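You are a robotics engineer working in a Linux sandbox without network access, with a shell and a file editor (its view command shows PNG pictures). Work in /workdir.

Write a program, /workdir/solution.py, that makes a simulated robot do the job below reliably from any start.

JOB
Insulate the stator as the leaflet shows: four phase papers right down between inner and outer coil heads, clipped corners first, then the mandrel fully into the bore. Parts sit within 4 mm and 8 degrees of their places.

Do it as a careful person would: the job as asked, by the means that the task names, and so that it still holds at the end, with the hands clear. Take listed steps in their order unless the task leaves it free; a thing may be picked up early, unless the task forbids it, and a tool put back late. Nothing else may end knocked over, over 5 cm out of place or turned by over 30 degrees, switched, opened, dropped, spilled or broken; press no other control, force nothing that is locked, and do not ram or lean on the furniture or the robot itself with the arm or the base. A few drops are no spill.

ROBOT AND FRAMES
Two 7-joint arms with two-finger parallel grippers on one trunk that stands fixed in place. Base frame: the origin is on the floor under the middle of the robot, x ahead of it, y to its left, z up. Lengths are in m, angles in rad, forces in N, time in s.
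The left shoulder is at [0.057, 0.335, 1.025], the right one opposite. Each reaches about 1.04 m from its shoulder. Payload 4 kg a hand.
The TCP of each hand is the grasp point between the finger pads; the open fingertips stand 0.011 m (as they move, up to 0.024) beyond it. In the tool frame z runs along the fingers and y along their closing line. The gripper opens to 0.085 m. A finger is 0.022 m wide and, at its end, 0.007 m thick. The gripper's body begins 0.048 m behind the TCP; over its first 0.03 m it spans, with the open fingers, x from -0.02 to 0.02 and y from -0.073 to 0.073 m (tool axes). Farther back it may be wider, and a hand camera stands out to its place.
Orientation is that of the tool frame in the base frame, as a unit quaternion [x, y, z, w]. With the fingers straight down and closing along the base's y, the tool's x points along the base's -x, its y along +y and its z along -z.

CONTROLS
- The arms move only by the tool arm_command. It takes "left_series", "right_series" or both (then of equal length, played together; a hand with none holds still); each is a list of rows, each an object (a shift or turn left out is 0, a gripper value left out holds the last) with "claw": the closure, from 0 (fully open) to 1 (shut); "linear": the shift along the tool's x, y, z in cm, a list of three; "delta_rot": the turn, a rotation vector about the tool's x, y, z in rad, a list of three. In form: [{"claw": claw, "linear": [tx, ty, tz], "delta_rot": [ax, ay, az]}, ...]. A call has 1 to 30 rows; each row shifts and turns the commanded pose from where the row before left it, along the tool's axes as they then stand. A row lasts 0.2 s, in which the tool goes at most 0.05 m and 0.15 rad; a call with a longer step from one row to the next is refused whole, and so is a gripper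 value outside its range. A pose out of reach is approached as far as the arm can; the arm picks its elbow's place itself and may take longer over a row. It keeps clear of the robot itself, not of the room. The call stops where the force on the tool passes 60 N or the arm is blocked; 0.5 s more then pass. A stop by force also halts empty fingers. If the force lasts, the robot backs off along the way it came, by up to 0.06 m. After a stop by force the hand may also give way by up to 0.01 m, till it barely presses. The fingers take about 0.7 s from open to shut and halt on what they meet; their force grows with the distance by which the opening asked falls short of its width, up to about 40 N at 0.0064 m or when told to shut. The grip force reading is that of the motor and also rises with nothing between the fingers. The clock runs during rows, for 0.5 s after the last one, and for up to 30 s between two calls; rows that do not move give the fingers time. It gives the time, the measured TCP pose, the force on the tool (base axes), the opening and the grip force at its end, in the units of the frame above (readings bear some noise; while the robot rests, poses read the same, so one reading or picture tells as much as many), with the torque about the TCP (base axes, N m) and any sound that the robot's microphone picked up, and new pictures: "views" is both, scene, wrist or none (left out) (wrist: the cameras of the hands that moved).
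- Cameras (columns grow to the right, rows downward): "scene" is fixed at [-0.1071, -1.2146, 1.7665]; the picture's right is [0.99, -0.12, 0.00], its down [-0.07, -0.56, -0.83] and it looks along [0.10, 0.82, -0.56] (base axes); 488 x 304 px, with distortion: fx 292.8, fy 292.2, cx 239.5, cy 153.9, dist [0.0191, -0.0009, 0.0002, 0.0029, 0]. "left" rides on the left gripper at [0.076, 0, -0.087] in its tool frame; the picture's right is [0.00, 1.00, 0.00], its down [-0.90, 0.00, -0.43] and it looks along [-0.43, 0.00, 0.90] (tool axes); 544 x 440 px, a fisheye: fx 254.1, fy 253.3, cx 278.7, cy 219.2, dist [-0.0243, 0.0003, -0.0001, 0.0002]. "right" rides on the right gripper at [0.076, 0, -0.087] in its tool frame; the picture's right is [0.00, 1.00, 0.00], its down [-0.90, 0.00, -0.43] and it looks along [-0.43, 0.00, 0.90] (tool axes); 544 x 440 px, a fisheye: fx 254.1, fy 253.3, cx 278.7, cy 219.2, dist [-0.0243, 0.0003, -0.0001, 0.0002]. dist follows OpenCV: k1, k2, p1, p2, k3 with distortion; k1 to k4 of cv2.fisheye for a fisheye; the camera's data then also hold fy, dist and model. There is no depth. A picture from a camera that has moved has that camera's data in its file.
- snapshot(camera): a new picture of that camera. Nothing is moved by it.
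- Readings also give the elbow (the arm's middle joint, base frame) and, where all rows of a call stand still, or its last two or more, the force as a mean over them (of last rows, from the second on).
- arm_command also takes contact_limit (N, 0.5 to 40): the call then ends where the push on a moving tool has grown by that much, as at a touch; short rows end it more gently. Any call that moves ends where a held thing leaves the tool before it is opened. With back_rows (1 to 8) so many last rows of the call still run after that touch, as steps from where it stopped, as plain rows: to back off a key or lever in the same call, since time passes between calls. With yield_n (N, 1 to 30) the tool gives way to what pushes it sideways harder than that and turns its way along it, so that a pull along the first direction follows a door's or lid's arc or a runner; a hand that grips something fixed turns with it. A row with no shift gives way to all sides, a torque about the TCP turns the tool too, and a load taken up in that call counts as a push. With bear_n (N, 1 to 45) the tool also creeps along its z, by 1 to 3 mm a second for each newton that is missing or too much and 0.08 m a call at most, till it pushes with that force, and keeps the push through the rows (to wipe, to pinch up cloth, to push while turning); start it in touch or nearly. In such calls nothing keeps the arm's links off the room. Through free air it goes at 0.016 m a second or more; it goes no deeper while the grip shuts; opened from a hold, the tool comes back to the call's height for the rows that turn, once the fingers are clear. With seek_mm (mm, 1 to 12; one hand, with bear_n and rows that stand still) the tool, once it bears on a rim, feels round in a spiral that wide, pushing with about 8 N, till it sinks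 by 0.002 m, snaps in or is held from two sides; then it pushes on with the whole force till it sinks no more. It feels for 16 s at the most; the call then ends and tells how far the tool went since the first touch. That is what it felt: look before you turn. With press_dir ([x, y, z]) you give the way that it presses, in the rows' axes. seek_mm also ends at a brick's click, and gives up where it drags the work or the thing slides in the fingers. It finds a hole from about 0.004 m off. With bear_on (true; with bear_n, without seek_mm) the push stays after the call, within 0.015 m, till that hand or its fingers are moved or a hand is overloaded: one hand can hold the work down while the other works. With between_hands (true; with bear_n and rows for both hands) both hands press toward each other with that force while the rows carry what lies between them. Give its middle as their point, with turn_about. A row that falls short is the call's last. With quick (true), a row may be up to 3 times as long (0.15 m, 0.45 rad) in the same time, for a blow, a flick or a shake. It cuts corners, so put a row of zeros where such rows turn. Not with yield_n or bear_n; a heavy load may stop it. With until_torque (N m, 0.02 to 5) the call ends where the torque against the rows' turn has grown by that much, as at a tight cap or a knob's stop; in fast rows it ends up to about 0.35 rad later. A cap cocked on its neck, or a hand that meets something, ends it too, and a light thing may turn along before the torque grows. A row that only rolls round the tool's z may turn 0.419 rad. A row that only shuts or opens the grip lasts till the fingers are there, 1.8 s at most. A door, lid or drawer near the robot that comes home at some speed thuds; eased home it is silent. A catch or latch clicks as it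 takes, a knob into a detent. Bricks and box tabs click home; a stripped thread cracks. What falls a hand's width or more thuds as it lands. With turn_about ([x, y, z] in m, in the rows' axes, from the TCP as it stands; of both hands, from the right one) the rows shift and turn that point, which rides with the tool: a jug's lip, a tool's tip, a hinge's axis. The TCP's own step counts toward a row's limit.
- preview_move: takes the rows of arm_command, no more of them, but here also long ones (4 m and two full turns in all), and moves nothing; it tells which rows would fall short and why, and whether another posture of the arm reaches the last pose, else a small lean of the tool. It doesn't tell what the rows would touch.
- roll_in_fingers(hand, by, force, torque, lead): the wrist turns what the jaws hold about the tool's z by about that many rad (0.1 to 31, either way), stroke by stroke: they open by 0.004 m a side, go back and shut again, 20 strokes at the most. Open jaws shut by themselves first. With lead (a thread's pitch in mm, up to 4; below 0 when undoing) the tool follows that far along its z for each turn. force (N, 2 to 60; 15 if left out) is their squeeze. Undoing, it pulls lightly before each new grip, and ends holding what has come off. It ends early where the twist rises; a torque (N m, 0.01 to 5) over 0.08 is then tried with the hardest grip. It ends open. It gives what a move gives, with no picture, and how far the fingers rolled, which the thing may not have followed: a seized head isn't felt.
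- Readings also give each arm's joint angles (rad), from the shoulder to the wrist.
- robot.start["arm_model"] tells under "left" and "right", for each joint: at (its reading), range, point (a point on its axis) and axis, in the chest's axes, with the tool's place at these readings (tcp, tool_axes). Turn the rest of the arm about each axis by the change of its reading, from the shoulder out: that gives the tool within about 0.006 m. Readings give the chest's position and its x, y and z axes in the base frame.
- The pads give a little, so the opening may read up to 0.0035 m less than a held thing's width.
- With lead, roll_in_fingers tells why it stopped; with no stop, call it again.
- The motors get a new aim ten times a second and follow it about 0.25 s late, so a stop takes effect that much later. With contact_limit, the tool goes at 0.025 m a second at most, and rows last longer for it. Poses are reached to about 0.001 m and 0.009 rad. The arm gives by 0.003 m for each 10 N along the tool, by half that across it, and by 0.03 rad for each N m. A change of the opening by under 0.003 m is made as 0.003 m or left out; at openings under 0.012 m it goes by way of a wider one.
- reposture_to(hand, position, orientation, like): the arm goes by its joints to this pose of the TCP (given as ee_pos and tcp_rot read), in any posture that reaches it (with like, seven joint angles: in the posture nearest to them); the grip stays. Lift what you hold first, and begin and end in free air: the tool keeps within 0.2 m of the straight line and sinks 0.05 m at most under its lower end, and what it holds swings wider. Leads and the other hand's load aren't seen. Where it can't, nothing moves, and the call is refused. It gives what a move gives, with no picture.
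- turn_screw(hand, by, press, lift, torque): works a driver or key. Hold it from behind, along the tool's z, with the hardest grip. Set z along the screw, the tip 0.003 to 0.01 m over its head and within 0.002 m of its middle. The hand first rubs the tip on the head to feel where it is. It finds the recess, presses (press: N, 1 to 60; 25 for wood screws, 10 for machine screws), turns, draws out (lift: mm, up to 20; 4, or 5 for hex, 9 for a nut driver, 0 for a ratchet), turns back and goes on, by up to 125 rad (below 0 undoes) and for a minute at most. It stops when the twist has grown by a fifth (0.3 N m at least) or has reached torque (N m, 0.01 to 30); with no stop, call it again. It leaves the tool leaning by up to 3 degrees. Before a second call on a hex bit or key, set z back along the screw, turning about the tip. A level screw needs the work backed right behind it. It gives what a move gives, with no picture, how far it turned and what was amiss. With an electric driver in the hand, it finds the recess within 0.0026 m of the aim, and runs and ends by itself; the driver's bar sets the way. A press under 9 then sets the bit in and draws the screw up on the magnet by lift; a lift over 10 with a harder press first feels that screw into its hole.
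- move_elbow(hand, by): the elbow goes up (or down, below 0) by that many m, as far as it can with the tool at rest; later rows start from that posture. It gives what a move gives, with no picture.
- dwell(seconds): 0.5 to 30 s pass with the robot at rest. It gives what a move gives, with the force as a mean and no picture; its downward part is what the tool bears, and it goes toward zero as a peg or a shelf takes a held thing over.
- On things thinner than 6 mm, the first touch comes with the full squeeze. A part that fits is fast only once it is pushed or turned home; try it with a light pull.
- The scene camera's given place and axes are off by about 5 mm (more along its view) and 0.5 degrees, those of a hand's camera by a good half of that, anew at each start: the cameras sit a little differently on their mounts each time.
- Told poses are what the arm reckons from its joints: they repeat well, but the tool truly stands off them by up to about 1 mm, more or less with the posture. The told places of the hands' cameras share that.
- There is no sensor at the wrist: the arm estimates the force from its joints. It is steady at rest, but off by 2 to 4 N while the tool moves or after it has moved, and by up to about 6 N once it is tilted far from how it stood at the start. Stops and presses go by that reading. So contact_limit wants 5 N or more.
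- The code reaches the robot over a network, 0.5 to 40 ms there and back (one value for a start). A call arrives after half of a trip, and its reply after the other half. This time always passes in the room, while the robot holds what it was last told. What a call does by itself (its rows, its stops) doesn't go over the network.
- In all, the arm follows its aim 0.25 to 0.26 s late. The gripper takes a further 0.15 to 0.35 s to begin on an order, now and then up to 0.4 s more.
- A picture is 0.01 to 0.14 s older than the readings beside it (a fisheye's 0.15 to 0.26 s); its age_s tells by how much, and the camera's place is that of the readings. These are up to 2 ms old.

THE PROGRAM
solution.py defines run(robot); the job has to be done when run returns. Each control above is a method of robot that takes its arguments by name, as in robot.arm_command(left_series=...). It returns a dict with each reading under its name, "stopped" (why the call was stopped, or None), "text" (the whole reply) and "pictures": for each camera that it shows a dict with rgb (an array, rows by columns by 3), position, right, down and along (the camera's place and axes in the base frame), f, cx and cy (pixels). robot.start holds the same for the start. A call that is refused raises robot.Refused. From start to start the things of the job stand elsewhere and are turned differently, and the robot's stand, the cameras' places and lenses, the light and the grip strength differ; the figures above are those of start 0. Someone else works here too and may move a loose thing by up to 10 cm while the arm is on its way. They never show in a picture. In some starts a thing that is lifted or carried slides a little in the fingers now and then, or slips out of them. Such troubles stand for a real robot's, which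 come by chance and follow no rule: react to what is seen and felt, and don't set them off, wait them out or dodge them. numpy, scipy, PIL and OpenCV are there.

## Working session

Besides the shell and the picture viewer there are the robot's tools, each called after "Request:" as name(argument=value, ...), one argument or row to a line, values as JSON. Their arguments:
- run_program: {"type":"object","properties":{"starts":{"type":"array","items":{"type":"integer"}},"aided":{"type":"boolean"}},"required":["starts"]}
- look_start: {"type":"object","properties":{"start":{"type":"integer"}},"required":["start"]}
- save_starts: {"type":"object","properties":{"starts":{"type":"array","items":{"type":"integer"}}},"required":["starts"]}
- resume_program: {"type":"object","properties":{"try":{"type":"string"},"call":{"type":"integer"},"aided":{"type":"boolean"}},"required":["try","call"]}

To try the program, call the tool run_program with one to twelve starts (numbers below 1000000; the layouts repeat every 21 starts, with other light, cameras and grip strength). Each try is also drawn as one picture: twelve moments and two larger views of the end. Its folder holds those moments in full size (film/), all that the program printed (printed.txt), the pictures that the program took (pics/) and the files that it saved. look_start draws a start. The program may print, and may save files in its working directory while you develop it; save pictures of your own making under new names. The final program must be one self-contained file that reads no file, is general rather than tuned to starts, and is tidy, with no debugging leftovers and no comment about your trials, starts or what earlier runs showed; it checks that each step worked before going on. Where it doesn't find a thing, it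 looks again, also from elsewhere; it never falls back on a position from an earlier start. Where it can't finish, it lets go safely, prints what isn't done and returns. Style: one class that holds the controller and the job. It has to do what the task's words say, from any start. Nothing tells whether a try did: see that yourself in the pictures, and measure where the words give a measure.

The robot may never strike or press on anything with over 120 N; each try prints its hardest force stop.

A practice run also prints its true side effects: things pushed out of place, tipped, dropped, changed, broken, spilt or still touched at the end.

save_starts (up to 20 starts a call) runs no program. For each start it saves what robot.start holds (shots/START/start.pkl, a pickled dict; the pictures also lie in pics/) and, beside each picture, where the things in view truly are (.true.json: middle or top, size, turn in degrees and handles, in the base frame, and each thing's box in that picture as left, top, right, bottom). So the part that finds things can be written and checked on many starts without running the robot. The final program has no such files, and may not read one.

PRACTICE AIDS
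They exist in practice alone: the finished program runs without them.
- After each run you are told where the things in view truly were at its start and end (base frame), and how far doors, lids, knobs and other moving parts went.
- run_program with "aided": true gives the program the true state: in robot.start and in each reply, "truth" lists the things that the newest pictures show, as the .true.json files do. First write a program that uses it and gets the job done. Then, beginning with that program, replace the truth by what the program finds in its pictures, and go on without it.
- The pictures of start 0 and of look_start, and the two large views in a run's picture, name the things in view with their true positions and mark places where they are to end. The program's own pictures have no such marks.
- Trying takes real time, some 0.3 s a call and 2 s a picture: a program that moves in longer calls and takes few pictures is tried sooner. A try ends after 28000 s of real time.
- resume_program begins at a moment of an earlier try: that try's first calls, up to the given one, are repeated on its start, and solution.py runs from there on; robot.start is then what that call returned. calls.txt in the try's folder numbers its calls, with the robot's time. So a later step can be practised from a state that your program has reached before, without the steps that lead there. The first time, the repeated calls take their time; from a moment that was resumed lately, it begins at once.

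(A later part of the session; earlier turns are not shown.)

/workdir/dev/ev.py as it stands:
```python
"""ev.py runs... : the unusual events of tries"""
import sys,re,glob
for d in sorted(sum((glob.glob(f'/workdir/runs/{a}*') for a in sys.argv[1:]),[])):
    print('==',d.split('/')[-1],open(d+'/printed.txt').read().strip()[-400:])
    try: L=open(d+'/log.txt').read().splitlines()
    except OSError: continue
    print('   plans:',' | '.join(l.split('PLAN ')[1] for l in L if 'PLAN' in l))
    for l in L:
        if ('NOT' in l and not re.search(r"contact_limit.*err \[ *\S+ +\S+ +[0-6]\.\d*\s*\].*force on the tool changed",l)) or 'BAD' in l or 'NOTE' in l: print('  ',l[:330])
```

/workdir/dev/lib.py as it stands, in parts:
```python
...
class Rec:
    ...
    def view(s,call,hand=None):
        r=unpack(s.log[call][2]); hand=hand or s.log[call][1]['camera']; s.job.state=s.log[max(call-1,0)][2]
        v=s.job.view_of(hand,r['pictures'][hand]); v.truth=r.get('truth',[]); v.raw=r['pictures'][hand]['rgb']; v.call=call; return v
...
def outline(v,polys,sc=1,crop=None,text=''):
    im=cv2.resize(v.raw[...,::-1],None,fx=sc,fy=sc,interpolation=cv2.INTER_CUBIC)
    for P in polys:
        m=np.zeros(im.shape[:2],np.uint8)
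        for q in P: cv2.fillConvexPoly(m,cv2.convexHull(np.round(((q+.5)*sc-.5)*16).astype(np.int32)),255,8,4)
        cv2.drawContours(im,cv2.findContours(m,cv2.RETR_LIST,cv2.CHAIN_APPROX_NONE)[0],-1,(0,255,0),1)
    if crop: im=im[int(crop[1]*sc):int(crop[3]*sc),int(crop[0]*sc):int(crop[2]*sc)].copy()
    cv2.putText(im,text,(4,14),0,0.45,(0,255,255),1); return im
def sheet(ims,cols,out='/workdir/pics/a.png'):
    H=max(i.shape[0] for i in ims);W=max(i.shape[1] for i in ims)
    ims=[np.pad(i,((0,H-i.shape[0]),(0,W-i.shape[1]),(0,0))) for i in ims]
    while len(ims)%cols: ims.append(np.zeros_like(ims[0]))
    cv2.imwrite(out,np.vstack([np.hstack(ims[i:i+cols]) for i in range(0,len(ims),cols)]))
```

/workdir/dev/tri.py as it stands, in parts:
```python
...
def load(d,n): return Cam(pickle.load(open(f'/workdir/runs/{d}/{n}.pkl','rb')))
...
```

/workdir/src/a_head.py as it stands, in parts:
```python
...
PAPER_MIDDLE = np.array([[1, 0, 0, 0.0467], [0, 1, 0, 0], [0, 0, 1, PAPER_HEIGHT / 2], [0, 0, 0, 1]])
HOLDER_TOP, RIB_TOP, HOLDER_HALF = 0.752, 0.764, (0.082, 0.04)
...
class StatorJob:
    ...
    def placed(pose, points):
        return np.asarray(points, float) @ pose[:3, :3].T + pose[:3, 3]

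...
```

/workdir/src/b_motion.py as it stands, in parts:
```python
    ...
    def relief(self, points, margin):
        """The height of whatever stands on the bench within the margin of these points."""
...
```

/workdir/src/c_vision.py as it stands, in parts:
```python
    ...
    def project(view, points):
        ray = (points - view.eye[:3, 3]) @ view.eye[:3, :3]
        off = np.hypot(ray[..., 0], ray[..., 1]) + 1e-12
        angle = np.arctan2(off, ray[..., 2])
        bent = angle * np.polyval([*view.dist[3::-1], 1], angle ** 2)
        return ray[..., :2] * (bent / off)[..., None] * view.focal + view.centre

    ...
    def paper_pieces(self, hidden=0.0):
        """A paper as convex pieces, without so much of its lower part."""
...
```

```bash
cd /workdir && cat > dev/lg.sh <<'E'
#!/bin/sh
# lg.sh run from to : compact log lines
awk -v a=$2 -v b=$3 '$1>=a && $1<=b' /workdir/runs/$1/log.txt | sed -E "s/ +/ /g; s/ \[[^]]*\] \[[^]]*\] (stopped|$)/ \1/; s/\{'contact_limit': ([0-9]+)\}/cl\1/; s/stopped in row ([0-9]+) \([a-z]+ hand\): the/r\1/" | cut -c1-${4:-170}
E
chmod +x dev/lg.sh; dev/lg.sh 029_start1 157 181 | grep -v stator; echo; dev/lg.sh 029_start3 123 180 | grep -v "stator\|spot"; python3 dev/ev.py 029_start2 | grep -v plans | sed -E "s/\[[^]]*\] \[[^]]*\] (stopped|$)/\1/; s/ +/ /g" | cut -c1-150 | head -50
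```

```text
157 303.7 spot patch [(1.0, [0.488, -0.042])]
157 303.7 spot patch [(1.0, [0.491, -0.045])]
157 303.7 match holder [0.6583 0.0633 0.752 ] yaw -9.6 tilt 0.0 c 32 l 0.69 moved [-1.4 -1.3 0. ] [0. 0. 0.5] TRUE-est [ 2.7 -0.3 0. ] -10.0 0
157 303.7 stray fit [ 0.4885 -0.0422 0.748 ] [0.76 0.73 0.72 0.93]
157 303.7 TRUE-est [ 1.3 -1.1 -0.7] 90
157 303.7 NOTE stray [ 0.4977 -0.0449 0.7447] up [-1. 0.04 0.01] yaw -153
157 303.7 NOTE scoop 4.8 left tip [45. 22. 26.] dir [ 0.3 -0.7 -0.6] serve 0 z [ 0.4 0.7 -0.7] push [-7. 14. 7.]
158 315.4 play right 26 ok [ 0.39 -0.455 1.125] err [ 0.2 -0.6 -0.2] 0.004 [0.0, -1.4, 2.0] 0.0199 
161 325.7 play left 40 ok [ 0.482 -0.099 0.786] err [-1. -0.4 0.3] 0.005 [1.4, -0.3, 1.1] 0.0199 
165 330.2 play left 9 cl8 ok [ 0.492 -0.083 0.769] err [ 0.2 -0.5 1. ] 0.004 [-0.1, -0.1, 1.4] 0.0199 
166 332.5 play left 9 cl12 ok [ 0.485 -0.068 0.777] err [-0.7 0.1 -0.4] 0.004 [1.6, -0.7, 0.1] 0.0199 
167 334.1 shut 0.0016 29.0 [1.0, -1.6, 2.5] 
171 345.7 play left 39 ok [ 0.631 -0.081 0.932] err [ 0.1 -0.2 1.1] 0.003 [0.3, 0.2, -0.4] 0.0008 
172 350.3 play right 20 ok [ 0.549 -0.324 0.997] err [ 0.3 -0.2 0.4] 0.002 [0.6, -1.5, 2.2] 0.0199 
176 352.4 match curved [ 0.6718 -0.0725 0.9077] yaw 85.9 tilt 13.9 c 55 l 0.91 moved [-0.2 -2. 4.9] [13.7 0.1 -4.8] TRUE-est [ 0.2 -0.5 0.3] 87.0 15
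176 352.4 match curved [ 0.6718 -0.0725 0.9078] yaw 85.8 tilt 13.4 c 55 l 0.91 moved [-0.2 -3.5 12.6] [13.3 0.1 -4.9] TRUE-est [ 0.2 -0.5 0.2] 87.0 15
176 352.4 match curved [ 0.666 -0.0729 0.8881] yaw 91.7 tilt 3.1 c 10 l 0.07 moved [-0.2 0.8 -3.3] [3. 0.1 1.7] TRUE-est [ 6. -0.1 19.9] 87.0 15
177 360.2 play right 20 ok [ 0.39 -0.455 1.125] err [ 0.5 -0.2 -0.2] 0.006 [0.5, -1.7, 0.1] 0.0199 
178 364.9 play left 21 ok [ 0.484 -0.083 0.78 ] err [ 0.2 0.5 -1. ] 0.003 [1.4, 1.5, 1.0] 0.0008 
180 368.2 NOTE laid [array([ 0.4996, -0.119 , 0.74 ])]
181 372.3 play left 18 ok [ 0.545 -0.027 0.955] err [ 0.1 -0.6 0. ] 0.005 [-0.7, -0.4, 0.8] 0.0199 

123 218.8 match holder [0.6692 0.186 0.752 ] yaw 28.2 tilt 0.0 c 35 l 0.81 moved [-5.2 -0.3 0. ] [ 0. 0. -1.2] TRUE-est [0.8 1. 0. ] 28.0 0
123 218.8 stray fit [0.7153 0.0832 0.748 ] [0.82 0.75 0.77 0.98]
123 218.8 TRUE-est [1.1 0.9 0.2] 90
123 218.8 NOTE stray [0.7219 0.0861 0.7438] up [-1. -0.01 0.01] yaw 121
123 218.8 NOTE scoop 5.1 left tip [45. 22. 26.] dir [ 0.3 -0.7 -0.6] serve 2 z [ 0.8 -0.3 -0.6] push [14. 8. 4.]
125 230.7 play left 23 ok [0.66 0.094 0.783] err [-0.4 0.1 0. ] 0.003 [3.3, -4.1, 0.0] 0.02 
127 233.8 play left 9 cl8 ok [0.679 0.087 0.769] err [0.1 0.1 0.4] 0.003 [2.9, -2.6, -0.1] 0.02 
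128 236.1 play left 9 cl12 ok [0.693 0.095 0.773] err [ 0.5 0. -0.4] 0.003 [3.5, -2.8, 0.3] 0.02 
129 237.4 shut 0.0013 14.7 [3.3, -2.8, 0.3] 
132 245.5 play left 23 ok [ 0.631 -0.033 0.932] err [-1. -0.5 0.2] 0.003 [3.1, -3.0, 1.2] 0.0013 
133 250.1 play right 20 ok [ 0.564 -0.283 0.997] err [ 0.1 -0.5 0.1] 0.002 [0.5, 1.6, -1.1] 0.0853 
137 252.2 match curved [ 0.6657 -0.024 0.9077] yaw 94.1 tilt 0.9 c 17 l 0.45 moved [ 0.1 -1.1 -1.7] [-1. 0.1 4.3] TRUE-est [ 0.3 -1. 1.3] 90.0 3
137 252.2 match curved [ 0.6685 -0.0255 0.8973] yaw 87.8 tilt 2.8 c -1 l -0.07 moved [-0.1 0.6 -2.6] [ 2.7 0.1 -2. ] TRUE-est [-2.5 0.5 11.7] 90.0 3
137 252.2 match curved [ 0.6682 -0.0246 0.8931] yaw 88.7 tilt 1.7 c 9 l -0.01 moved [ 0.3 -0. 0.3] [ 1.6 -0.4 -1.1] TRUE-est [-2.2 -0.4 15.9] 90.0 3
140 257.9 play left 13 cl6 ok [ 0.632 -0.032 0.892] err [-0.9 -0.1 -0.4] 0.004 [4.9, 0.0, 1.4] 0.0015 
146 262.8 match curved [ 0.6673 -0.0226 0.864 ] yaw 91.6 tilt 0.0 c 26 l 0.53 moved [1.3 0.8 0. ] [0. 0. 1.6] TRUE-est [-1.3 -0.4 0. ] 94.0 0
146 262.8 match curved [ 0.6672 -0.0229 0.872 ] yaw 91.5 tilt 0.0 c 20 l 0.43 moved [1. 0.9 0. ] [0. 0. 1.6] TRUE-est [-1.2 -0.1 -8. ] 94.0 0
146 262.8 match curved [ 0.6674 -0.0232 0.88 ] yaw 91.6 tilt 0.0 c 19 l 0.39 moved [0.6 0.7 0. ] [0. 0. 1.7] TRUE-est [ -1.4 0.2 -16. ] 94.0 0
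147 267.5 play right 20 ok [ 0.393 -0.454 1.125] err [-0.3 0.3 -0.3] 0.008 [-0.1, 2.8, 0.8] 0.0853 
148 273.1 play left 25 ok [0.54 0.015 0.955] err [ 0.8 -0.5 -0.4] 0.005 [1.7, -2.5, 0.5] 0.0127 
150 274.1 match curved [ 0.6695 -0.0238 0.864 ] yaw 89.9 tilt 0.0 c 0 l 0.00 moved [0. 0. 0.] [ 0. 0. -0.] TRUE-est [-3.5 0.8 0. ] 94.0 0
150 274.1 match curved [ 0.6695 -0.0238 0.872 ] yaw 89.9 tilt 0.0 c 0 l 0.00 moved [0. 0. 0.] [ 0. 0. -0.] TRUE-est [-3.5 0.8 -8. ] 94.0 0
150 274.1 match curved [ 0.6695 -0.0238 0.88 ] yaw 89.9 tilt 0.0 c 0 l 0.00 moved [0. 0. 0.] [ 0. 0. -0.] TRUE-est [ -3.5 0.8 -16. ] 94.0 0
151 277.3 play left 13 ok [ 0.513 -0.114 0.946] err [-0.5 0.4 -0.6] 0.003 [1.0, -2.7, 0.8] 0.0127 
153 278.3 match curved [ 0.666 -0.0232 0.864 ] yaw 93.4 tilt 0.0 c 51 l 0.82 moved [0.7 0.6 0. ] [0. 0. 3.5] TRUE-est [-0. 0.2 0. ] 94.0 0
153 278.3 match curved [ 0.6653 -0.0241 0.872 ] yaw 93.9 tilt 0.0 c 40 l 0.69 moved [-0.2 1. 0. ] [0. 0. 3.9] TRUE-est [ 0.7 1.1 -8. ] 94.0 0
153 278.3 match curved [ 0.6657 -0.0241 0.88 ] yaw 93.8 tilt 0.0 c 29 l 0.55 moved [-0.2 0.6 0. ] [0. 0. 3.8] TRUE-est [ 0.3 1.1 -16. ] 94.0 0
154 283.2 play left 21 ok [0.649 0.091 0.946] err [ 0.2 0.1 -0.1] 0.004 [0.0, -4.2, -0.7] 0.0127 
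156 284.2 match curved [ 0.6648 -0.0232 0.864 ] yaw 94.2 tilt 0.0 c 64 l 0.84 moved [0.8 1.1 0. ] [0. 0. 4.3] TRUE-est [1.2 0.2 0. ] 94.0 0
156 284.2 match curved [ 0.6653 -0.023 0.872 ] yaw 94.3 tilt 0.0 c 33 l 0.50 moved [1. 0.6 0. ] [0. 0. 4.4] TRUE-est [ 0.7 -0. -8. ] 94.0 0
156 284.2 match curved [ 0.6652 -0.0235 0.88 ] yaw 94.3 tilt 0.0 c 23 l 0.40 moved [0.4 0.7 0. ] [0. 0. 4.3] TRUE-est [ 0.8 0.5 -16. ] 94.0 0
156 284.2 NOTE inspect failed left
156 284.2 PLAN left left 0 lean 20 at 7
158 290.4 play left 21 ok [ 0.658 -0.022 0.927] err [-0. -0.1 0.4] 0.001 [0.6, -2.0, 1.7] 0.02 
160 291.5 match curved [ 0.6657 -0.0227 0.864 ] yaw 93.8 tilt 0.0 c 82 l 0.89 moved [ 0.4 -0.9 0. ] [ 0. 0. -0.5] TRUE-est [ 0.3 -0.3 0. ] 94.0 0
163 295.1 play left 5 cl7 ok [ 0.659 -0.021 0.894] err [ 0.4 -0.3 -0.4] 0.003 [1.2, -4.0, 1.3] 0.02 
164 296.4 shut 0.0024 16.9 [1.1, -3.7, 1.5] 
167 304.4 play right 20 ok [ 0.564 -0.283 0.997] err [ 0.4 -0.5 -0.8] 0.005 [-0.5, 0.1, -0.8] 0.0853 
171 306.4 match curved [ 0.6695 -0.024 0.9082] yaw 91.3 tilt 0.6 c 48 l 0.88 moved [-0. -0.8 0.1] [0.1 0.7 1.2] TRUE-est [ 0.5 -1. 0.8] 92.0 2
171 306.4 match curved [ 0.6696 -0.0239 0.9077] yaw 90.9 tilt 0.3 c 49 l 0.88 moved [-0. -0.6 7.3] [-0. 0.3 0.9] TRUE-est [ 0.4 -1.1 1.3] 92.0 2
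171 306.4 match curved [ 0.6688 -0.0246 0.8884] yaw 90.7 tilt 0.6 c 37 l 0.63 moved [-0.5 0.2 -3.8] [0.3 0.6 0.7] TRUE-est [ 1.2 -0.4 20.6] 92.0 2
174 312.3 play left 15 cl6 ok [ 0.664 -0.022 0.894] err [-0.2 0.8 -0.5] 0.003 [1.8, -3.0, 0.4] 0.0024 
180 317.2 match curved [ 0.6703 -0.0231 0.864 ] yaw 89.0 tilt 0.0 c 58 l 0.90 moved [ 0.7 -0. 0. ] [ 0. 0. -1.] TRUE-est [-0.3 -0.9 0. ] 91.0 0
180 317.2 match curved [ 0.67 -0.0238 0.872 ] yaw 89.4 tilt 0.0 c 32 l 0.56 moved [ 0. -0. 0.] [ 0. 0. -0.6] TRUE-est [ 0. -0.2 -8. ] 91.0 0
180 317.2 match curved [ 0.67 -0.0238 0.88 ] yaw 89.3 tilt 0.0 c 33 l 0.56 moved [ 0. -0. 0.] [ 0. 0. -0.6] TRUE-est [ -0. -0.2 -16. ] 91.0 0
180 317.2 INSPECT left
180 317.2 NOTE ok 128s 0.7
180 317.2 PLAN left left 0 lean 20 at 7
== 029_start2 ['ok 126s 2.0', 'ok 159s 1.0', 'FAIL no paper could be put into the left gap']
 99 180.2 NOTE inspect failed near
 115 201.3 NOTE grip off [-2. 1. 6.] lean 20 tip 21.6
 133 230.4 NOTE inspect failed near
 147 249.4 NOTE grip off [-2. 1. 6.] lean 20 tip 21.4
 166 278.8 NOTE inspect failed near
 180 297.9 NOTE grip off [-3. 1. 7.] lean 19 tip 22.2
 200 328.7 NOTE inspect failed near
 215 348.8 NOTE grip off [-3. 1. 6.] lean 20 tip 21.2
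 234 378.4 NOTE inspect failed near
 249 398.5 NOTE grip off [-3. 1. 7.] lean 21 tip 21.9
 267 428.0 NOTE inspect failed near
 281 447.0 NOTE grip off [-2. 0. 7.] lean 20 tip 22.5
 300 476.7 NOTE inspect failed near
 314 495.9 NOTE grip off [-2. 1. 6.] lean 20 tip 21.3
 333 525.7 NOTE inspect failed near
 349 546.3 NOTE grip off [-4. 1. 6.] lean 20 tip 21.9
 367 575.1 NOTE inspect failed near
 381 594.0 NOTE grip off [-2. 1. 6.] lean 19 tip 21.5
 401 624.5 NOTE inspect failed near
 415 643.7 NOTE grip off [-2. 1. 6.] lean 20 tip 22.3
 433 672.8 NOTE inspect failed near
 448 693.1 NOTE grip off [-4. 0. 5.] lean 21 tip 21.1
 466 721.9 NOTE inspect failed near
 480 741.2 NOTE grip off [-2. 0. 6.] lean 17 tip 22.0
 508 786.4 NOTE ---- DROP 0 [0.6141 0.0695]
 527 817.5 NOTE stray [0.6278 0.1054 0.7444] up [-1. 0.01 0.02] yaw 109
 527 817.5 NOTE scoop 6.7 left tip [45. 22. 26.] dir [ 0.3 -0.7 -0.6] serve 2 z [ 0.7 -0.4 -0.6] push [15. 5. 3.]
 530 837.7 play left 55 NOT [0.57 0.126 0.786] err [ 0.7 -1.1 45.8] 0.009 [0.9, -1.9, -0.8] 0.02 stopped in row 25 (left hand): the arm was blocked (u
 535 854.5 play left 66 NOT [0.605 0.201 0.81 ] err [-22.3 -15. 2.6] 0.41 [2.0, 0.1, 1.3] 0.02 
 540 862.3 NOTE stray [0.628 0.1057 0.7441] up [-1. -0.01 0.01] yaw 109
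 540 862.3 NOTE scoop 7.3 left tip [45. 22. 26.] dir [ 0.3 -0.7 -0.6] serve 0 z [ 0.6 -0.5 -0.7] push [18. 6. 7.]
 557 901.3 NOTE grip off [-1. 2. 3.] lean 62 tip 13.8
 570 914.7 NOTE ok 126s 2.0
 580 935.3 NOTE ---- DROP 1 [0.5295 0.1233]
 594 960.3 play left 17 NOT [0.476 0.166 0.818] err [ -7.5 -36.6 123.8] 0.076 [0.2, -1.7, 3.1] 0.0079 
 599 968.4 NOTE stray [0.4792 0.0777 0.744 ] up [-1. -0.01 -0.01] yaw 23
 599 968.4 NOTE scoop 14.8 right tip [46. 19. 18.] dir [ 0.4 -0.9 0.3] serve 100 z [ 0.6 -0.4 -0.7] push [ 6. -15. 4.]
 620 1030.9 NOTE laid [array([ 0.4486, -0.0005, 0.74 ])]
 626 1043.7 NOTE stray [0.4473 0.0058 0.744 ] up [-1. 0.02 0.02] yaw 11
 626 1043.7 NOTE scoop 2.8 left tip [45. 22. 26.] dir [ 0.3 -0.7 -0.6] serve 0 z [-0.5 -0.6 -0.6] push [ 3. -15. 5.]
 641 1082.6 NOTE grip off [-3. -1. -2.] lean 54 tip 16.4
 656 1097.0 NOTE ok 159s 1.0
 666 1116.3 NOTE ---- DROP 2 [0.5289 0.1221]
 686 1149.3 NOTE stray [0.5399 0.1266 0.751 ] up [-0.91 0.08 0.41] yaw 57
 686 1149.3 NOTE scoop 12.5 left tip [ 45. -25. 29.] dir [-0.1 -0.3 -0.9] serve 0 z [ 0.2 -0.6 -0.8] push [-14. -16. 5.]
 690 1163.7 play left 9 {'contact_limit': 8} NOT [0.562 0.138 0.781] err [-2.7 8.1 12. ] 0.003 [2.0, -1.8, 2.0] 0.02 stopped in row 7 (left hand): the
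 702 1186.2 NOTE stray [0.5393 0.1275 0.7517] up [-0.9 0.06 0.43] yaw 59
 702 1186.2 NOTE scoop 4.1 left tip [50. 7. 32.] dir [ 0.2 -0.6 -0.8] serve 0 z [ 0.2 -0.7 -0.7] push [ -2. -12. 1.]
 706 1199.1 play left 9 {'contact_limit': 8} NOT [0.538 0.162 0.781] err [-3.5 12.2 12. ] 0.003 [1.6, -0.2, 0.4] 0.0196 stopped in row 5 (left hand): 
```

```bash
cd /workdir && dev/lg.sh 029_start2 68 134 | grep -v "spot" | awk '!/match curved/ || / l 0\.[789]/'; grep -c BAD runs/029_start2/log.txt
```

```text
 69 129.5 match curved [0.61 0.1644 0.77 ] yaw -11.2 tilt 0.0 c 66 l 0.96 moved [-2.7 -0.3 0. ] [0. 0. 1.] TRUE-est [1. 0.6 0. ] -12.0 0
 71 132.5 play left 6 cl7 ok [0.611 0.158 0.793] err [ 0.5 0.3 -0.2] 0.003 [-1.1, -2.2, 0.4] 0.02 
 72 134.0 shut 0.0024 37.8 [-0.6, -2.9, 0.6] 
 75 143.8 play left 36 ok [ 0.569 -0.064 0.933] err [0.7 0.5 1.1] 0.007 [-1.0, -1.2, -0.1] 0.0024 
 76 148.5 play right 21 ok [ 0.52 -0.287 0.997] err [ 0. 0.1 -0.8] 0.004 [2.6, 2.0, -0.3] 0.0851 
 80 150.5 stator ok [ 0.6185 -0.0705] -0.02 cam [-0.1 -0.1 -0. -6.7 4.9 -1.4] drift [-0. -0.1 -0.2]
 80 150.5 stator ok [ 0.6185 -0.0705] -0.02 cam [-0.5 -0.1 4.1 -1.4 -0.6 -0.2] drift [ 0. -0. -0.2]
 80 150.5 match curved [ 0.5707 -0.0722 0.9094] yaw -179.7 tilt 1.6 c 116 l 0.96 moved [1.7 1.6 0.6] [1.2 0.7 0.4] TRUE-est [1.3 1.2 0.6] -180.0 1
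 80 150.5 match curved [ 0.5709 -0.0722 0.9092] yaw 179.8 tilt 1.0 c 116 l 0.96 moved [1.5 2. 8.1] [ 0.7 0.3 -0.1] TRUE-est [1.1 1.2 0.8] -180.0 1
 80 150.5 match curved [ 0.5709 -0.0722 0.9091] yaw 179.8 tilt 1.0 c 116 l 0.96 moved [ 1.5 1.9 15.9] [ 0.7 0.2 -0.1] TRUE-est [1.1 1.2 0.9] -180.0 1
 83 156.2 play left 13 cl6 ok [ 0.571 -0.063 0.894] err [ 0.1 -0.2 -1.3] 0.005 [-0.7, -0.7, -1.7] 0.0024 
 89 161.1 stator ok [ 0.6185 -0.0704] -0.04 cam [-0.2 -0.1 -0. -6.7 4.9 -1.2] drift [ 0.1 -0.1 -0.2]
 89 161.1 stator ok [ 0.6185 -0.0704] -0.05 cam [-0.5 -0.1 4.2 -1.5 -0.7 -0.2] drift [ 0.1 -0. -0.2]
 90 165.9 play right 21 ok [ 0.391 -0.455 1.125] err [0.5 0.2 0.5] 0.006 [-0.2, 0.3, -0.1] 0.0851 
 91 169.2 play left 14 ok [0.499 0.016 0.963] err [-0.1 -0.3 0.8] 0.004 [-0.2, 0.5, -0.6] 0.0128 
 93 170.2 stator ok [ 0.6184 -0.0705] -0.01 cam [-0.2 -0.2 0. -6.8 5.1 -1.6] drift [ 0.3 0. -0.2]
 94 173.4 play left 13 ok [ 0.46 -0.107 0.946] err [-0.2 -0.7 -0.3] 0.004 [1.6, -1.7, -1.0] 0.0128 
 96 174.4 stator ok [ 0.6185 -0.0705] -0.0 cam [-0.2 -0.2 0. -6.9 5.2 -1.7] drift [-0.1 0.1 -0.1]
 96 174.4 match curved [ 0.5722 -0.0701 0.864 ] yaw 179.6 tilt 0.0 c 55 l 0.77 moved [-0.4 0. 0. ] [ 0. 0. -0.4] TRUE-est [1.8 1.1 0. ] 179.0 0
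 96 174.4 match curved [ 0.5692 -0.0708 0.872 ] yaw 179.4 tilt 0.0 c 56 l 0.83 moved [2.6 0.8 0. ] [ 0. 0. -0.6] TRUE-est [ 4.8 1.8 -8. ] 179.0 0
 97 179.2 play left 21 ok [0.604 0.091 0.946] err [ 0.2 0.6 -0.2] 0.004 [1.3, -0.5, 1.6] 0.0128 
 99 180.2 stator ok [ 0.6184 -0.0705] 0.01 cam [-0.2 -0.2 0.1 -7. 5.1 -1.8] drift [ 0.1 0.3 -0.3]
 99 180.2 match curved [ 0.5722 -0.0701 0.864 ] yaw 179.5 tilt 0.0 c 55 l 0.77 moved [-0.5 0. 0. ] [ 0. 0. -0.5] TRUE-est [1.8 1.1 0. ] 179.0 0
 99 180.2 match curved [ 0.5692 -0.0708 0.872 ] yaw 179.4 tilt 0.0 c 56 l 0.83 moved [2.6 0.8 0. ] [ 0. 0. -0.6] TRUE-est [ 4.8 1.8 -8. ] 179.0 0
 99 180.2 NOTE inspect failed near
 99 180.2 PLAN near left 0 lean 20 at -7
101 184.0 play left 9 ok [ 0.567 -0.064 0.935] err [ 0.2 -0.1 0.3] 0.004 [1.6, -0.7, 1.4] 0.02 
103 185.0 match curved [ 0.5718 -0.0705 0.872 ] yaw 178.8 tilt 0.0 c 95 l 0.93 moved [-2.6 -0.4 0. ] [ 0. 0. -0.5] TRUE-est [ 2.2 1.5 -8. ] 179.0 0
107 189.6 play left 7 cl7 ok [ 0.57 -0.064 0.895] err [0. 0.5 0.2] 0.005 [0.3, 1.3, -0.3] 0.02 
108 191.1 shut 0.0024 38.1 [-1.6, 1.3, -0.2] 
111 199.3 play right 21 ok [ 0.52 -0.287 0.997] err [ 0.2 -0.5 -0.1] 0.005 [0.0, 2.8, -0.3] 0.0851 
115 201.3 stator ok [ 0.6184 -0.0705] 0.0 cam [-0.2 -0.2 0.1 -7. 5. -1.7] drift [-0. -0.1 -0.1]
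115 201.3 stator ok [ 0.6184 -0.0705] 0.01 cam [-0.4 -0.1 4.2 -1.7 -0.9 -0.7] drift [-0. -0. -0.1]
115 201.3 match curved [ 0.5709 -0.0706 0.9026] yaw 177.9 tilt 0.9 c 101 l 0.96 moved [ 1.1 2. -5.7] [ 0.5 0.8 -2.4] TRUE-est [ 1.1 1.6 -0.6] 178.0 2
115 201.3 match curved [ 0.571 -0.0705 0.9025] yaw 177.7 tilt 0.6 c 101 l 0.96 moved [1.1 2.2 1.9] [ 0.2 0.6 -2.7] TRUE-est [ 1. 1.5 -0.5] 178.0 2
115 201.3 match curved [ 0.5711 -0.0704 0.902 ] yaw 177.5 tilt 0.4 c 101 l 0.96 moved [1. 2.2 9.3] [ 0.1 0.4 -2.8] TRUE-est [0.9 1.4 0. ] 178.0 2
115 201.3 NOTE grip off [-2. 1. 6.] lean 20 tip 21.6
117 206.3 play left 15 cl6 ok [ 0.57 -0.064 0.894] err [-0.8 0.7 1.1] 0.003 [-0.7, 0.0, 0.8] 0.0024 
123 211.2 stator ok [ 0.6184 -0.0705] -0.0 cam [-0.2 -0.2 0.1 -7. 5. -1.7] drift [ 0. -0.1 -0.2]
123 211.2 stator ok [ 0.6184 -0.0705] -0.01 cam [-0.3 -0.2 4.2 -1.8 -1. -0.7] drift [-0. -0.1 -0.2]
124 215.9 play right 21 ok [ 0.391 -0.455 1.125] err [ 0.4 -1. -0.2] 0.004 [-0.3, 0.3, -0.5] 0.0851 
125 219.3 play left 14 ok [0.499 0.016 0.963] err [-0.3 0.5 0. ] 0.007 [1.1, -3.3, 1.5] 0.0128 
127 220.3 stator ok [ 0.6184 -0.0705] -0.01 cam [-0.2 -0.2 0.1 -7.1 5.1 -1.6] drift [-0. -0.1 -0.1]
128 223.5 play left 13 ok [ 0.46 -0.107 0.946] err [-0.5 -0. -0.6] 0.005 [1.6, 0.1, 0.3] 0.0128 
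130 224.5 stator ok [ 0.6185 -0.0705] -0.0 cam [-0.2 -0.2 0.1 -7.1 5.2 -1.6] drift [-0.1 -0.1 0.2]
130 224.5 match curved [ 0.5717 -0.0684 0.864 ] yaw 178.9 tilt 0.0 c 61 l 0.78 moved [ 0. -1.1 0. ] [ 0. 0. -1.1] TRUE-est [1.3 0.4 0. ] 180.0 0
130 224.5 match curved [ 0.5688 -0.0692 0.872 ] yaw 178.7 tilt 0.0 c 62 l 0.84 moved [ 3. -0.2 0. ] [ 0. 0. -1.3] TRUE-est [ 4.2 1.2 -8. ] 180.0 0
131 229.4 play left 21 ok [0.604 0.091 0.946] err [-0.2 0.8 0.2] 0.006 [0.5, 0.3, 1.2] 0.0128 
133 230.4 stator ok [ 0.6184 -0.0704] -0.0 cam [-0.2 -0.2 0.1 -7.2 5.1 -1.7] drift [ 0.1 -0.1 -0.2]
133 230.4 match curved [ 0.5717 -0.0684 0.864 ] yaw 178.8 tilt 0.0 c 61 l 0.78 moved [ 0. -1.1 0. ] [ 0. 0. -1.2] TRUE-est [1.3 0.4 0. ] 180.0 0
133 230.4 match curved [ 0.5688 -0.0692 0.872 ] yaw 178.7 tilt 0.0 c 63 l 0.84 moved [ 3. -0.2 0. ] [ 0. 0. -1.3] TRUE-est [ 4.2 1.2 -8. ] 180.0 0
133 230.4 NOTE inspect failed near
133 230.4 PLAN near left 0 lean 20 at -7
0
```

```bash
cd /workdir && python3 dev/ev.py 029_start2 | grep -v plans | sed -E "s/\[[^]]*\] \[[^]]*\] (stopped|$)/\1/; s/ +/ /g" | cut -c1-130 | tail -n +51 | head -40; grep "^53[05] \|^594 " runs/029_start2/log.txt | grep play | cut -c1-400; python3 - <<'E'
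exec(open('/workdir/dev/lib.py').read())
R=Rec('029_start2')
for c in (530,535,594): print(c,R.log[c][2]['stopped'], R.log[c][2]['text'][:300] if not R.log[c][2]['stopped'] else '')
print([c for c in R.shots if 675<c<760])
E
```

```text
 718 1222.6 NOTE stray [0.5376 0.1242 0.7521] up [-0.89 0.05 0.45] yaw 63
 718 1222.6 NOTE scoop 2.6 left tip [50. 7. 32.] dir [ 0.2 -0.6 -0.8] serve 0 z [ 0.3 -0.6 -0.7] push [ -2. -13. 3.]
 722 1235.6 play left 9 {'contact_limit': 8} NOT [0.534 0.156 0.782] err [-2.5 9.5 12.1] 0.005 [3.4, -0.5, 4.4] 0.0196 stopped in 
 723 1237.7 play left 13 {'contact_limit': 12} NOT [0.532 0.143 0.785] err [-1.4 14.9 7.6] 0.002 [2.2, -0.2, 6.5] 0.0196 stopped i
 734 1258.2 NOTE stray [0.5377 0.1241 0.7514] up [-0.89 0.04 0.45] yaw 63
 734 1258.2 NOTE scoop 2.9 left tip [50. 7. 32.] dir [ 0.2 -0.6 -0.8] serve 0 z [ 0.3 -0.6 -0.7] push [ -2. -14. 2.]
 738 1270.9 play left 9 {'contact_limit': 8} NOT [0.534 0.156 0.782] err [-4.4 9.8 12.1] 0.005 [-0.3, -1.3, 0.9] 0.02 stopped in r
 739 1272.4 play left 13 {'contact_limit': 12} NOT [0.532 0.143 0.784] err [-1.6 20.9 10. ] 0.006 [1.3, 0.3, 1.3] 0.0196 stopped i
 750 1293.0 NOTE stray [0.5375 0.1245 0.7518] up [-0.89 0.04 0.45] yaw 64
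 750 1293.0 NOTE scoop 2.9 left tip [ 45. -25. 29.] dir [-0.1 -0.3 -0.9] serve 0 z [ 0.1 -0.7 -0.7] push [-10. -13. 3.]
 754 1306.8 play left 9 {'contact_limit': 8} NOT [0.562 0.143 0.782] err [-1.3 12.8 11.8] 0.005 [0.3, -1.1, -0.1] 0.02 stopped in 
 766 1330.5 NOTE stray [0.5256 0.1015 0.7532] up [-0.85 0.03 0.52] yaw 61
 766 1330.5 NOTE scoop 0.6 left tip [ 50. -10. 29.] dir [ 0. -0.3 -0.9] serve 0 z [-0. -0.7 -0.7] push [-4. -8. 4.]
 771 1346.2 play left 9 {'contact_limit': 8} NOT [0.54 0.123 0.777] err [ 1.4 14.3 13.1] 0.01 [1.2, -0.7, 0.2] 0.02 stopped in row
 772 1348.0 play left 13 {'contact_limit': 12} NOT [0.537 0.115 0.782] err [ 3.5 16.7 7.8] 0.009 [0.1, 0.6, 2.2] 0.02 stopped in r
 783 1368.1 NOTE stray [0.5254 0.0962 0.7532] up [-0.85 0.05 0.53] yaw 58
 783 1368.1 NOTE scoop 0.6 left tip [51. 5. 29.] dir [ 0.1 -0.3 -0.9] serve 0 z [-0.1 -0.7 -0.7] push [-0. -7. 2.]
 787 1382.0 play left 9 {'contact_limit': 8} NOT [0.53 0.124 0.778] err [ 3. 12.5 12.6] 0.007 [0.4, -1.4, -0.6] 0.02 stopped in ro
 799 1405.3 NOTE stray [0.5227 0.0786 0.7532] up [-0.85 0.06 0.53] yaw 60
 799 1405.3 NOTE scoop 0.4 left tip [51. 5. 29.] dir [ 0.1 -0.3 -0.9] serve 0 z [-0.1 -0.7 -0.7] push [ 0. -7. 2.]
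 803 1419.2 play left 9 {'contact_limit': 8} NOT [0.526 0.107 0.778] err [ 1.9 11.4 13.2] 0.002 [1.2, -2.2, 1.3] 0.0196 stopped in
 815 1442.2 NOTE stray [0.5208 0.0708 0.7524] up [-0.87 0.05 0.5 ] yaw 62
 815 1442.2 NOTE scoop 0.6 left tip [51. 5. 29.] dir [ 0.1 -0.3 -0.9] serve 0 z [-0.1 -0.7 -0.7] push [ 0. -9. 4.]
 819 1455.5 play left 9 {'contact_limit': 8} NOT [0.523 0.098 0.777] err [ 2.4 12.5 14.2] 0.007 [0.7, -0.8, 1.9] 0.0196 stopped in
 820 1457.0 play left 12 {'contact_limit': 12} NOT [0.524 0.089 0.781] err [ 1.8 19.7 9.8] 0.007 [1.2, -1.1, 3.8] 0.0196 stopped i
 831 1477.4 NOTE stray [0.5208 0.071 0.7523] up [-0.86 0.05 0.5 ] yaw 63
 831 1477.4 NOTE scoop 0.6 left tip [51. 5. 29.] dir [ 0.1 -0.3 -0.9] serve 0 z [-0.1 -0.7 -0.7] push [ 0. -9. 4.]
 835 1490.6 play left 9 {'contact_limit': 8} NOT [0.523 0.098 0.777] err [ 1.3 13.5 14.3] 0.005 [2.0, -0.4, 0.0] 0.02 stopped in r
 847 1513.7 NOTE stray [0.519 0.0634 0.7524] up [-0.87 0.04 0.49] yaw 65
 847 1513.7 NOTE scoop 0.6 left tip [51. 5. 29.] dir [ 0.1 -0.3 -0.9] serve 0 z [-0. -0.7 -0.7] push [ 1. -9. 4.]
 851 1526.6 play left 9 {'contact_limit': 8} NOT [0.52 0.091 0.777] err [ 1.2 13.7 14.7] 0.004 [0.3, -1.1, -0.8] 0.02 stopped in r
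 852 1528.2 play left 13 {'contact_limit': 12} NOT [0.521 0.082 0.781] err [ 1.3 19.4 10.3] 0.004 [0.3, -0.2, 2.7] 0.0196 stopped 
 863 1549.0 NOTE stray [0.5191 0.0642 0.7526] up [-0.86 0.04 0.51] yaw 65
 863 1549.0 NOTE scoop 0.6 left tip [51. 5. 29.] dir [ 0.1 -0.3 -0.9] serve 0 z [-0. -0.7 -0.7] push [ 1. -9. 4.]
 867 1562.4 play left 9 {'contact_limit': 8} NOT [0.52 0.091 0.778] err [ 1.6 12. 14.1] 0.003 [0.7, -1.5, -1.9] 0.02 stopped in ro
 879 1585.5 NOTE stray [0.5176 0.0605 0.7521] up [-0.87 0.02 0.49] yaw 69
 879 1585.5 NOTE scoop 0.7 left tip [51. 5. 29.] dir [ 0.1 -0.3 -0.9] serve 0 z [ 0. -0.7 -0.7] push [ 1. -9. 4.]
 883 1598.8 play left 9 {'contact_limit': 8} NOT [0.517 0.088 0.777] err [ 1. 13.9 15.3] 0.002 [1.1, 0.3, 1.4] 0.02 stopped in row
 884 1600.6 play left 13 {'contact_limit': 12} NOT [0.518 0.08 0.781] err [-0.1 17.6 11.1] 0.005 [3.1, 0.7, 1.6] 0.02 stopped in r
 895 1621.0 NOTE stray [0.5178 0.0626 0.7531] up [-0.84 0.02 0.54] yaw 69
530  837.7 play left 55  NOT [0.57  0.126 0.786] err [ 0.7 -1.1 45.8] 0.009 [0.9, -1.9, -0.8] 0.02 [0.32 0.99 2.18] [-0.4  2.1 -2.   2.3 -0.6 -1.6 -3. ] stopped in row 25 (left hand): the arm was blocked (upper arm on something outside); the commanded pose is now the measured one
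535  854.5 play left 66  NOT [0.605 0.201 0.81 ] err [-22.3 -15.    2.6] 0.41 [2.0, 0.1, 1.3] 0.02 [ 0.52  0.8  -1.98] [-0.6  1.8 -2.   1.7 -1.5 -1.5  3.1] 
594  960.3 play left 17  NOT [0.476 0.166 0.818] err [ -7.5 -36.6 123.8] 0.076 [0.2, -1.7, 3.1] 0.0079 [ 0.42  0.66 -2.09] [-0.2  1.7 -2.5  1.8 -1.6 -2.   3.1] 
530 stopped in row 25 (left hand): the arm was blocked (upper arm on something outside); the commanded pose is now the measured one 
535 None time_s: 854.5
left_ee_pos: [0.5826, 0.1858, 0.8125]
left_tcp_rot: [0.854, -0.447, 0.183, 0.191]
left_ft_force: [2.0, 0.1, 1.3]
left_moment: [-0.03, 0.31, -0.35]
left_width: 0.02
left_grasp_force: 0.2
left_joint angles: [-0.593, 1.815, -2.03, 1.714, -1.508, -1.531, 3.061]
left_elbow: [0.3921, 0.5711,
594 None time_s: 960.3
left_ee_pos: [0.4685, 0.1291, 0.9417]
left_tcp_rot: [0.723, -0.659, 0.151, 0.143]
left_ft_force: [0.2, -1.7, 3.1]
left_moment: [0.32, 0.04, -0.17]
left_width: 0.0079
left_grasp_force: 0.0
left_joint angles: [-0.241, 1.7, -2.468, 1.829, -1.649, -2.049, 3.063]
left_elbow: [0.4621, 0.4459
[676, 679, 682, 686, 698, 702, 714, 718, 730, 734, 746, 750]
```

```bash
cd /workdir && dev/lg.sh 029_start2 676 706 | grep -v "stator" | cut -c1-150; cat > dev/t17.py <<'E'
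exec(open('/workdir/dev/lib.py').read())
R=Rec(sys.argv[1]); s=R.job; cases=pickle.load(open(R.dir+'/record.pkl','rb'))['cases']; ims=[]
for k,calls in eval(sys.argv[2]):
    paper,s.holder,s.mandrel,_,_=cases[k]
    for c in calls:
        v=R.view(c); im=outline(v,[s.project(v,s.placed(paper,s.paper_pieces()))],3)
        g=np.stack(np.meshgrid(np.arange(-.1,.1,.002),np.arange(-.06,.06,.002)),-1).reshape(-1,2); P=s.placed(s.holder,np.c_[g,0*g[:,0]]); P[:,2]=s.relief(P,0)
        for p,z in zip(s.project(v,P),P[:,2]):
            if z==RIB_TOP: cv2.circle(im,tuple(((p+.5)*3).astype(int).tolist()),1,(0,0,255),-1)
        q=((s.project(v,(paper@PAPER_MIDDLE)[None,:3,3])[0])*3).astype(int); x,y=np.clip(q-(330,250),0,(1632-660,1320-500)); ims.append(im[y:y+500,x:x+660])
sheet(ims,2)
E
python3 dev/t17.py 029_start2 "[(5,(698,702)),(-1,(891,895))]"
```

```text
676 1130.3 spot board [(0.48, [0.731, -0.27]), (0.35, [0.891, -0.262]), (0.34, [0.719, -0.35])]
676 1130.3 match curved [ 0.7151 -0.3307 0.77 ] yaw -103.0 tilt 0.0 c 21 l 0.61 moved [1.6 0.1 0. ] [ 0. 0. -0.1] TRUE-est [-94.1 213.7 94. ] -89.0 0
677 1134.1 play left 14 ok [ 0.422 -0.158 0.954] err [ 0.3 -0. -1.3] 0.005 [1.8, -0.5, -0.3] 0.0079 
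679 1135.1 spot board [(0.59, [0.591, 0.19]), (0.51, [0.723, -0.022]), (0.4, [0.815, -0.242])]
679 1135.1 spot patch [(1.0, [0.538, 0.128]), (0.68, [0.61, -0.214]), (0.48, [0.358, 0.152]), (0.38, [0.355, 0.092])]
679 1135.1 spot patch [(1.0, [0.541, 0.122]), (0.58, [0.34, 0.086]), (0.32, [0.301, 0.077])]
679 1135.1 spot patch [(0.89, [0.592, -0.286]), (0.85, [0.496, -0.238]), (0.79, [0.55, -0.292]), (0.65, [0.55, 0.116]), (0.33, [0.49, -0.196])]
679 1135.1 spot patch [(1.0, [0.544, 0.116]), (0.95, [0.646, -0.007]), (0.94, [0.706, -0.07]), (0.89, [0.814, 0.026]), (0.83, [0.811, -0.016]), (0.32,
680 1140.0 play left 18 ok [0.522 0.221 0.81 ] err [ 1.2 -0.7 -0.2] 0.006 [0.5, -1.3, 1.2] 0.0079 
684 1148.3 play left 31 ok [0.459 0.075 0.81 ] err [0.9 0.5 0.8] 0.002 [0.1, -1.3, 2.5] 0.0079 
686 1149.3 spot patch [(1.0, [0.539, 0.129])]
686 1149.3 spot patch [(1.0, [0.542, 0.123])]
686 1149.3 match holder [0.5462 0.1771 0.752 ] yaw -11.4 tilt 0.0 c 31 l 0.81 moved [-0.5 3.4 0. ] [0. 0. 0.7] TRUE-est [1.8 0.9 0. ] -12.0 0
686 1149.3 stray fit [0.5386 0.1285 0.748 ] [0.82 0.67 0.69 0.98]
686 1149.3 TRUE-est [ 1.1 0.4 -0. ] 66
686 1149.3 NOTE stray [0.5399 0.1266 0.751 ] up [-0.91 0.08 0.41] yaw 57
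686 1149.3 NOTE scoop 12.5 left tip [ 45. -25. 29.] dir [-0.1 -0.3 -0.9] serve 0 z [ 0.2 -0.6 -0.8] push [-14. -16. 5.]
688 1161.2 play left 26 ok [0.558 0.152 0.801] err [ 0.5 0.3 -0. ] 0.002 [0.3, 0.8, -0.7] 0.02 
690 1163.7 play left 9 cl8 NOT [0.562 0.138 0.781] err [-2.7 8.1 12. ] 0.003 [2.0, -1.8, 2.0] 0.02 r7 force on the tool changed by as much as was aske
691 1167.0 play left 14 cl12 ok [0.548 0.121 0.786] err [-0.8 0. -0.3] 0.004 [0.8, 1.4, 1.3] 0.02 
692 1168.3 shut 0.0 35.2 [0.9, 1.1, 1.4] 
696 1176.9 play left 18 ok [0.523 0.222 0.81 ] err [ 0.2 0.4 -0.6] 0.004 [1.5, 1.4, 0.5] 0.02 
700 1185.2 play left 31 ok [0.46 0.075 0.81 ] err [ 0.3 0. -0.2] 0.004 [0.1, -1.4, 2.3] 0.02 
702 1186.2 spot patch [(1.0, [0.54, 0.127])]
702 1186.2 spot patch [(1.0, [0.543, 0.124])]
702 1186.2 match holder [0.5448 0.1781 0.752 ] yaw -11.6 tilt 0.0 c 32 l 0.84 moved [-1.5 0.6 0. ] [ 0. 0. -0.2] TRUE-est [1.2 0.9 0. ] -12.0 0
702 1186.2 stray fit [0.5396 0.1265 0.748 ] [0.82 0.66 0.69 0.98]
702 1186.2 TRUE-est [ 1.7 0.5 -0.7] 65
702 1186.2 NOTE stray [0.5393 0.1275 0.7517] up [-0.9 0.06 0.43] yaw 59
702 1186.2 NOTE scoop 4.1 left tip [50. 7. 32.] dir [ 0.2 -0.6 -0.8] serve 0 z [ 0.2 -0.7 -0.7] push [ -2. -12. 1.]
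704 1196.8 play left 24 ok [0.533 0.18 0.797] err [-0.2 -0.8 -0.3] 0.002 [1.6, -0.8, 1.1] 0.02 
706 1199.1 play left 9 cl8 NOT [0.538 0.162 0.781] err [-3.5 12.2 12. ] 0.003 [1.6, -0.2, 0.4] 0.0196 r5 force on the tool changed by as much as was a
```

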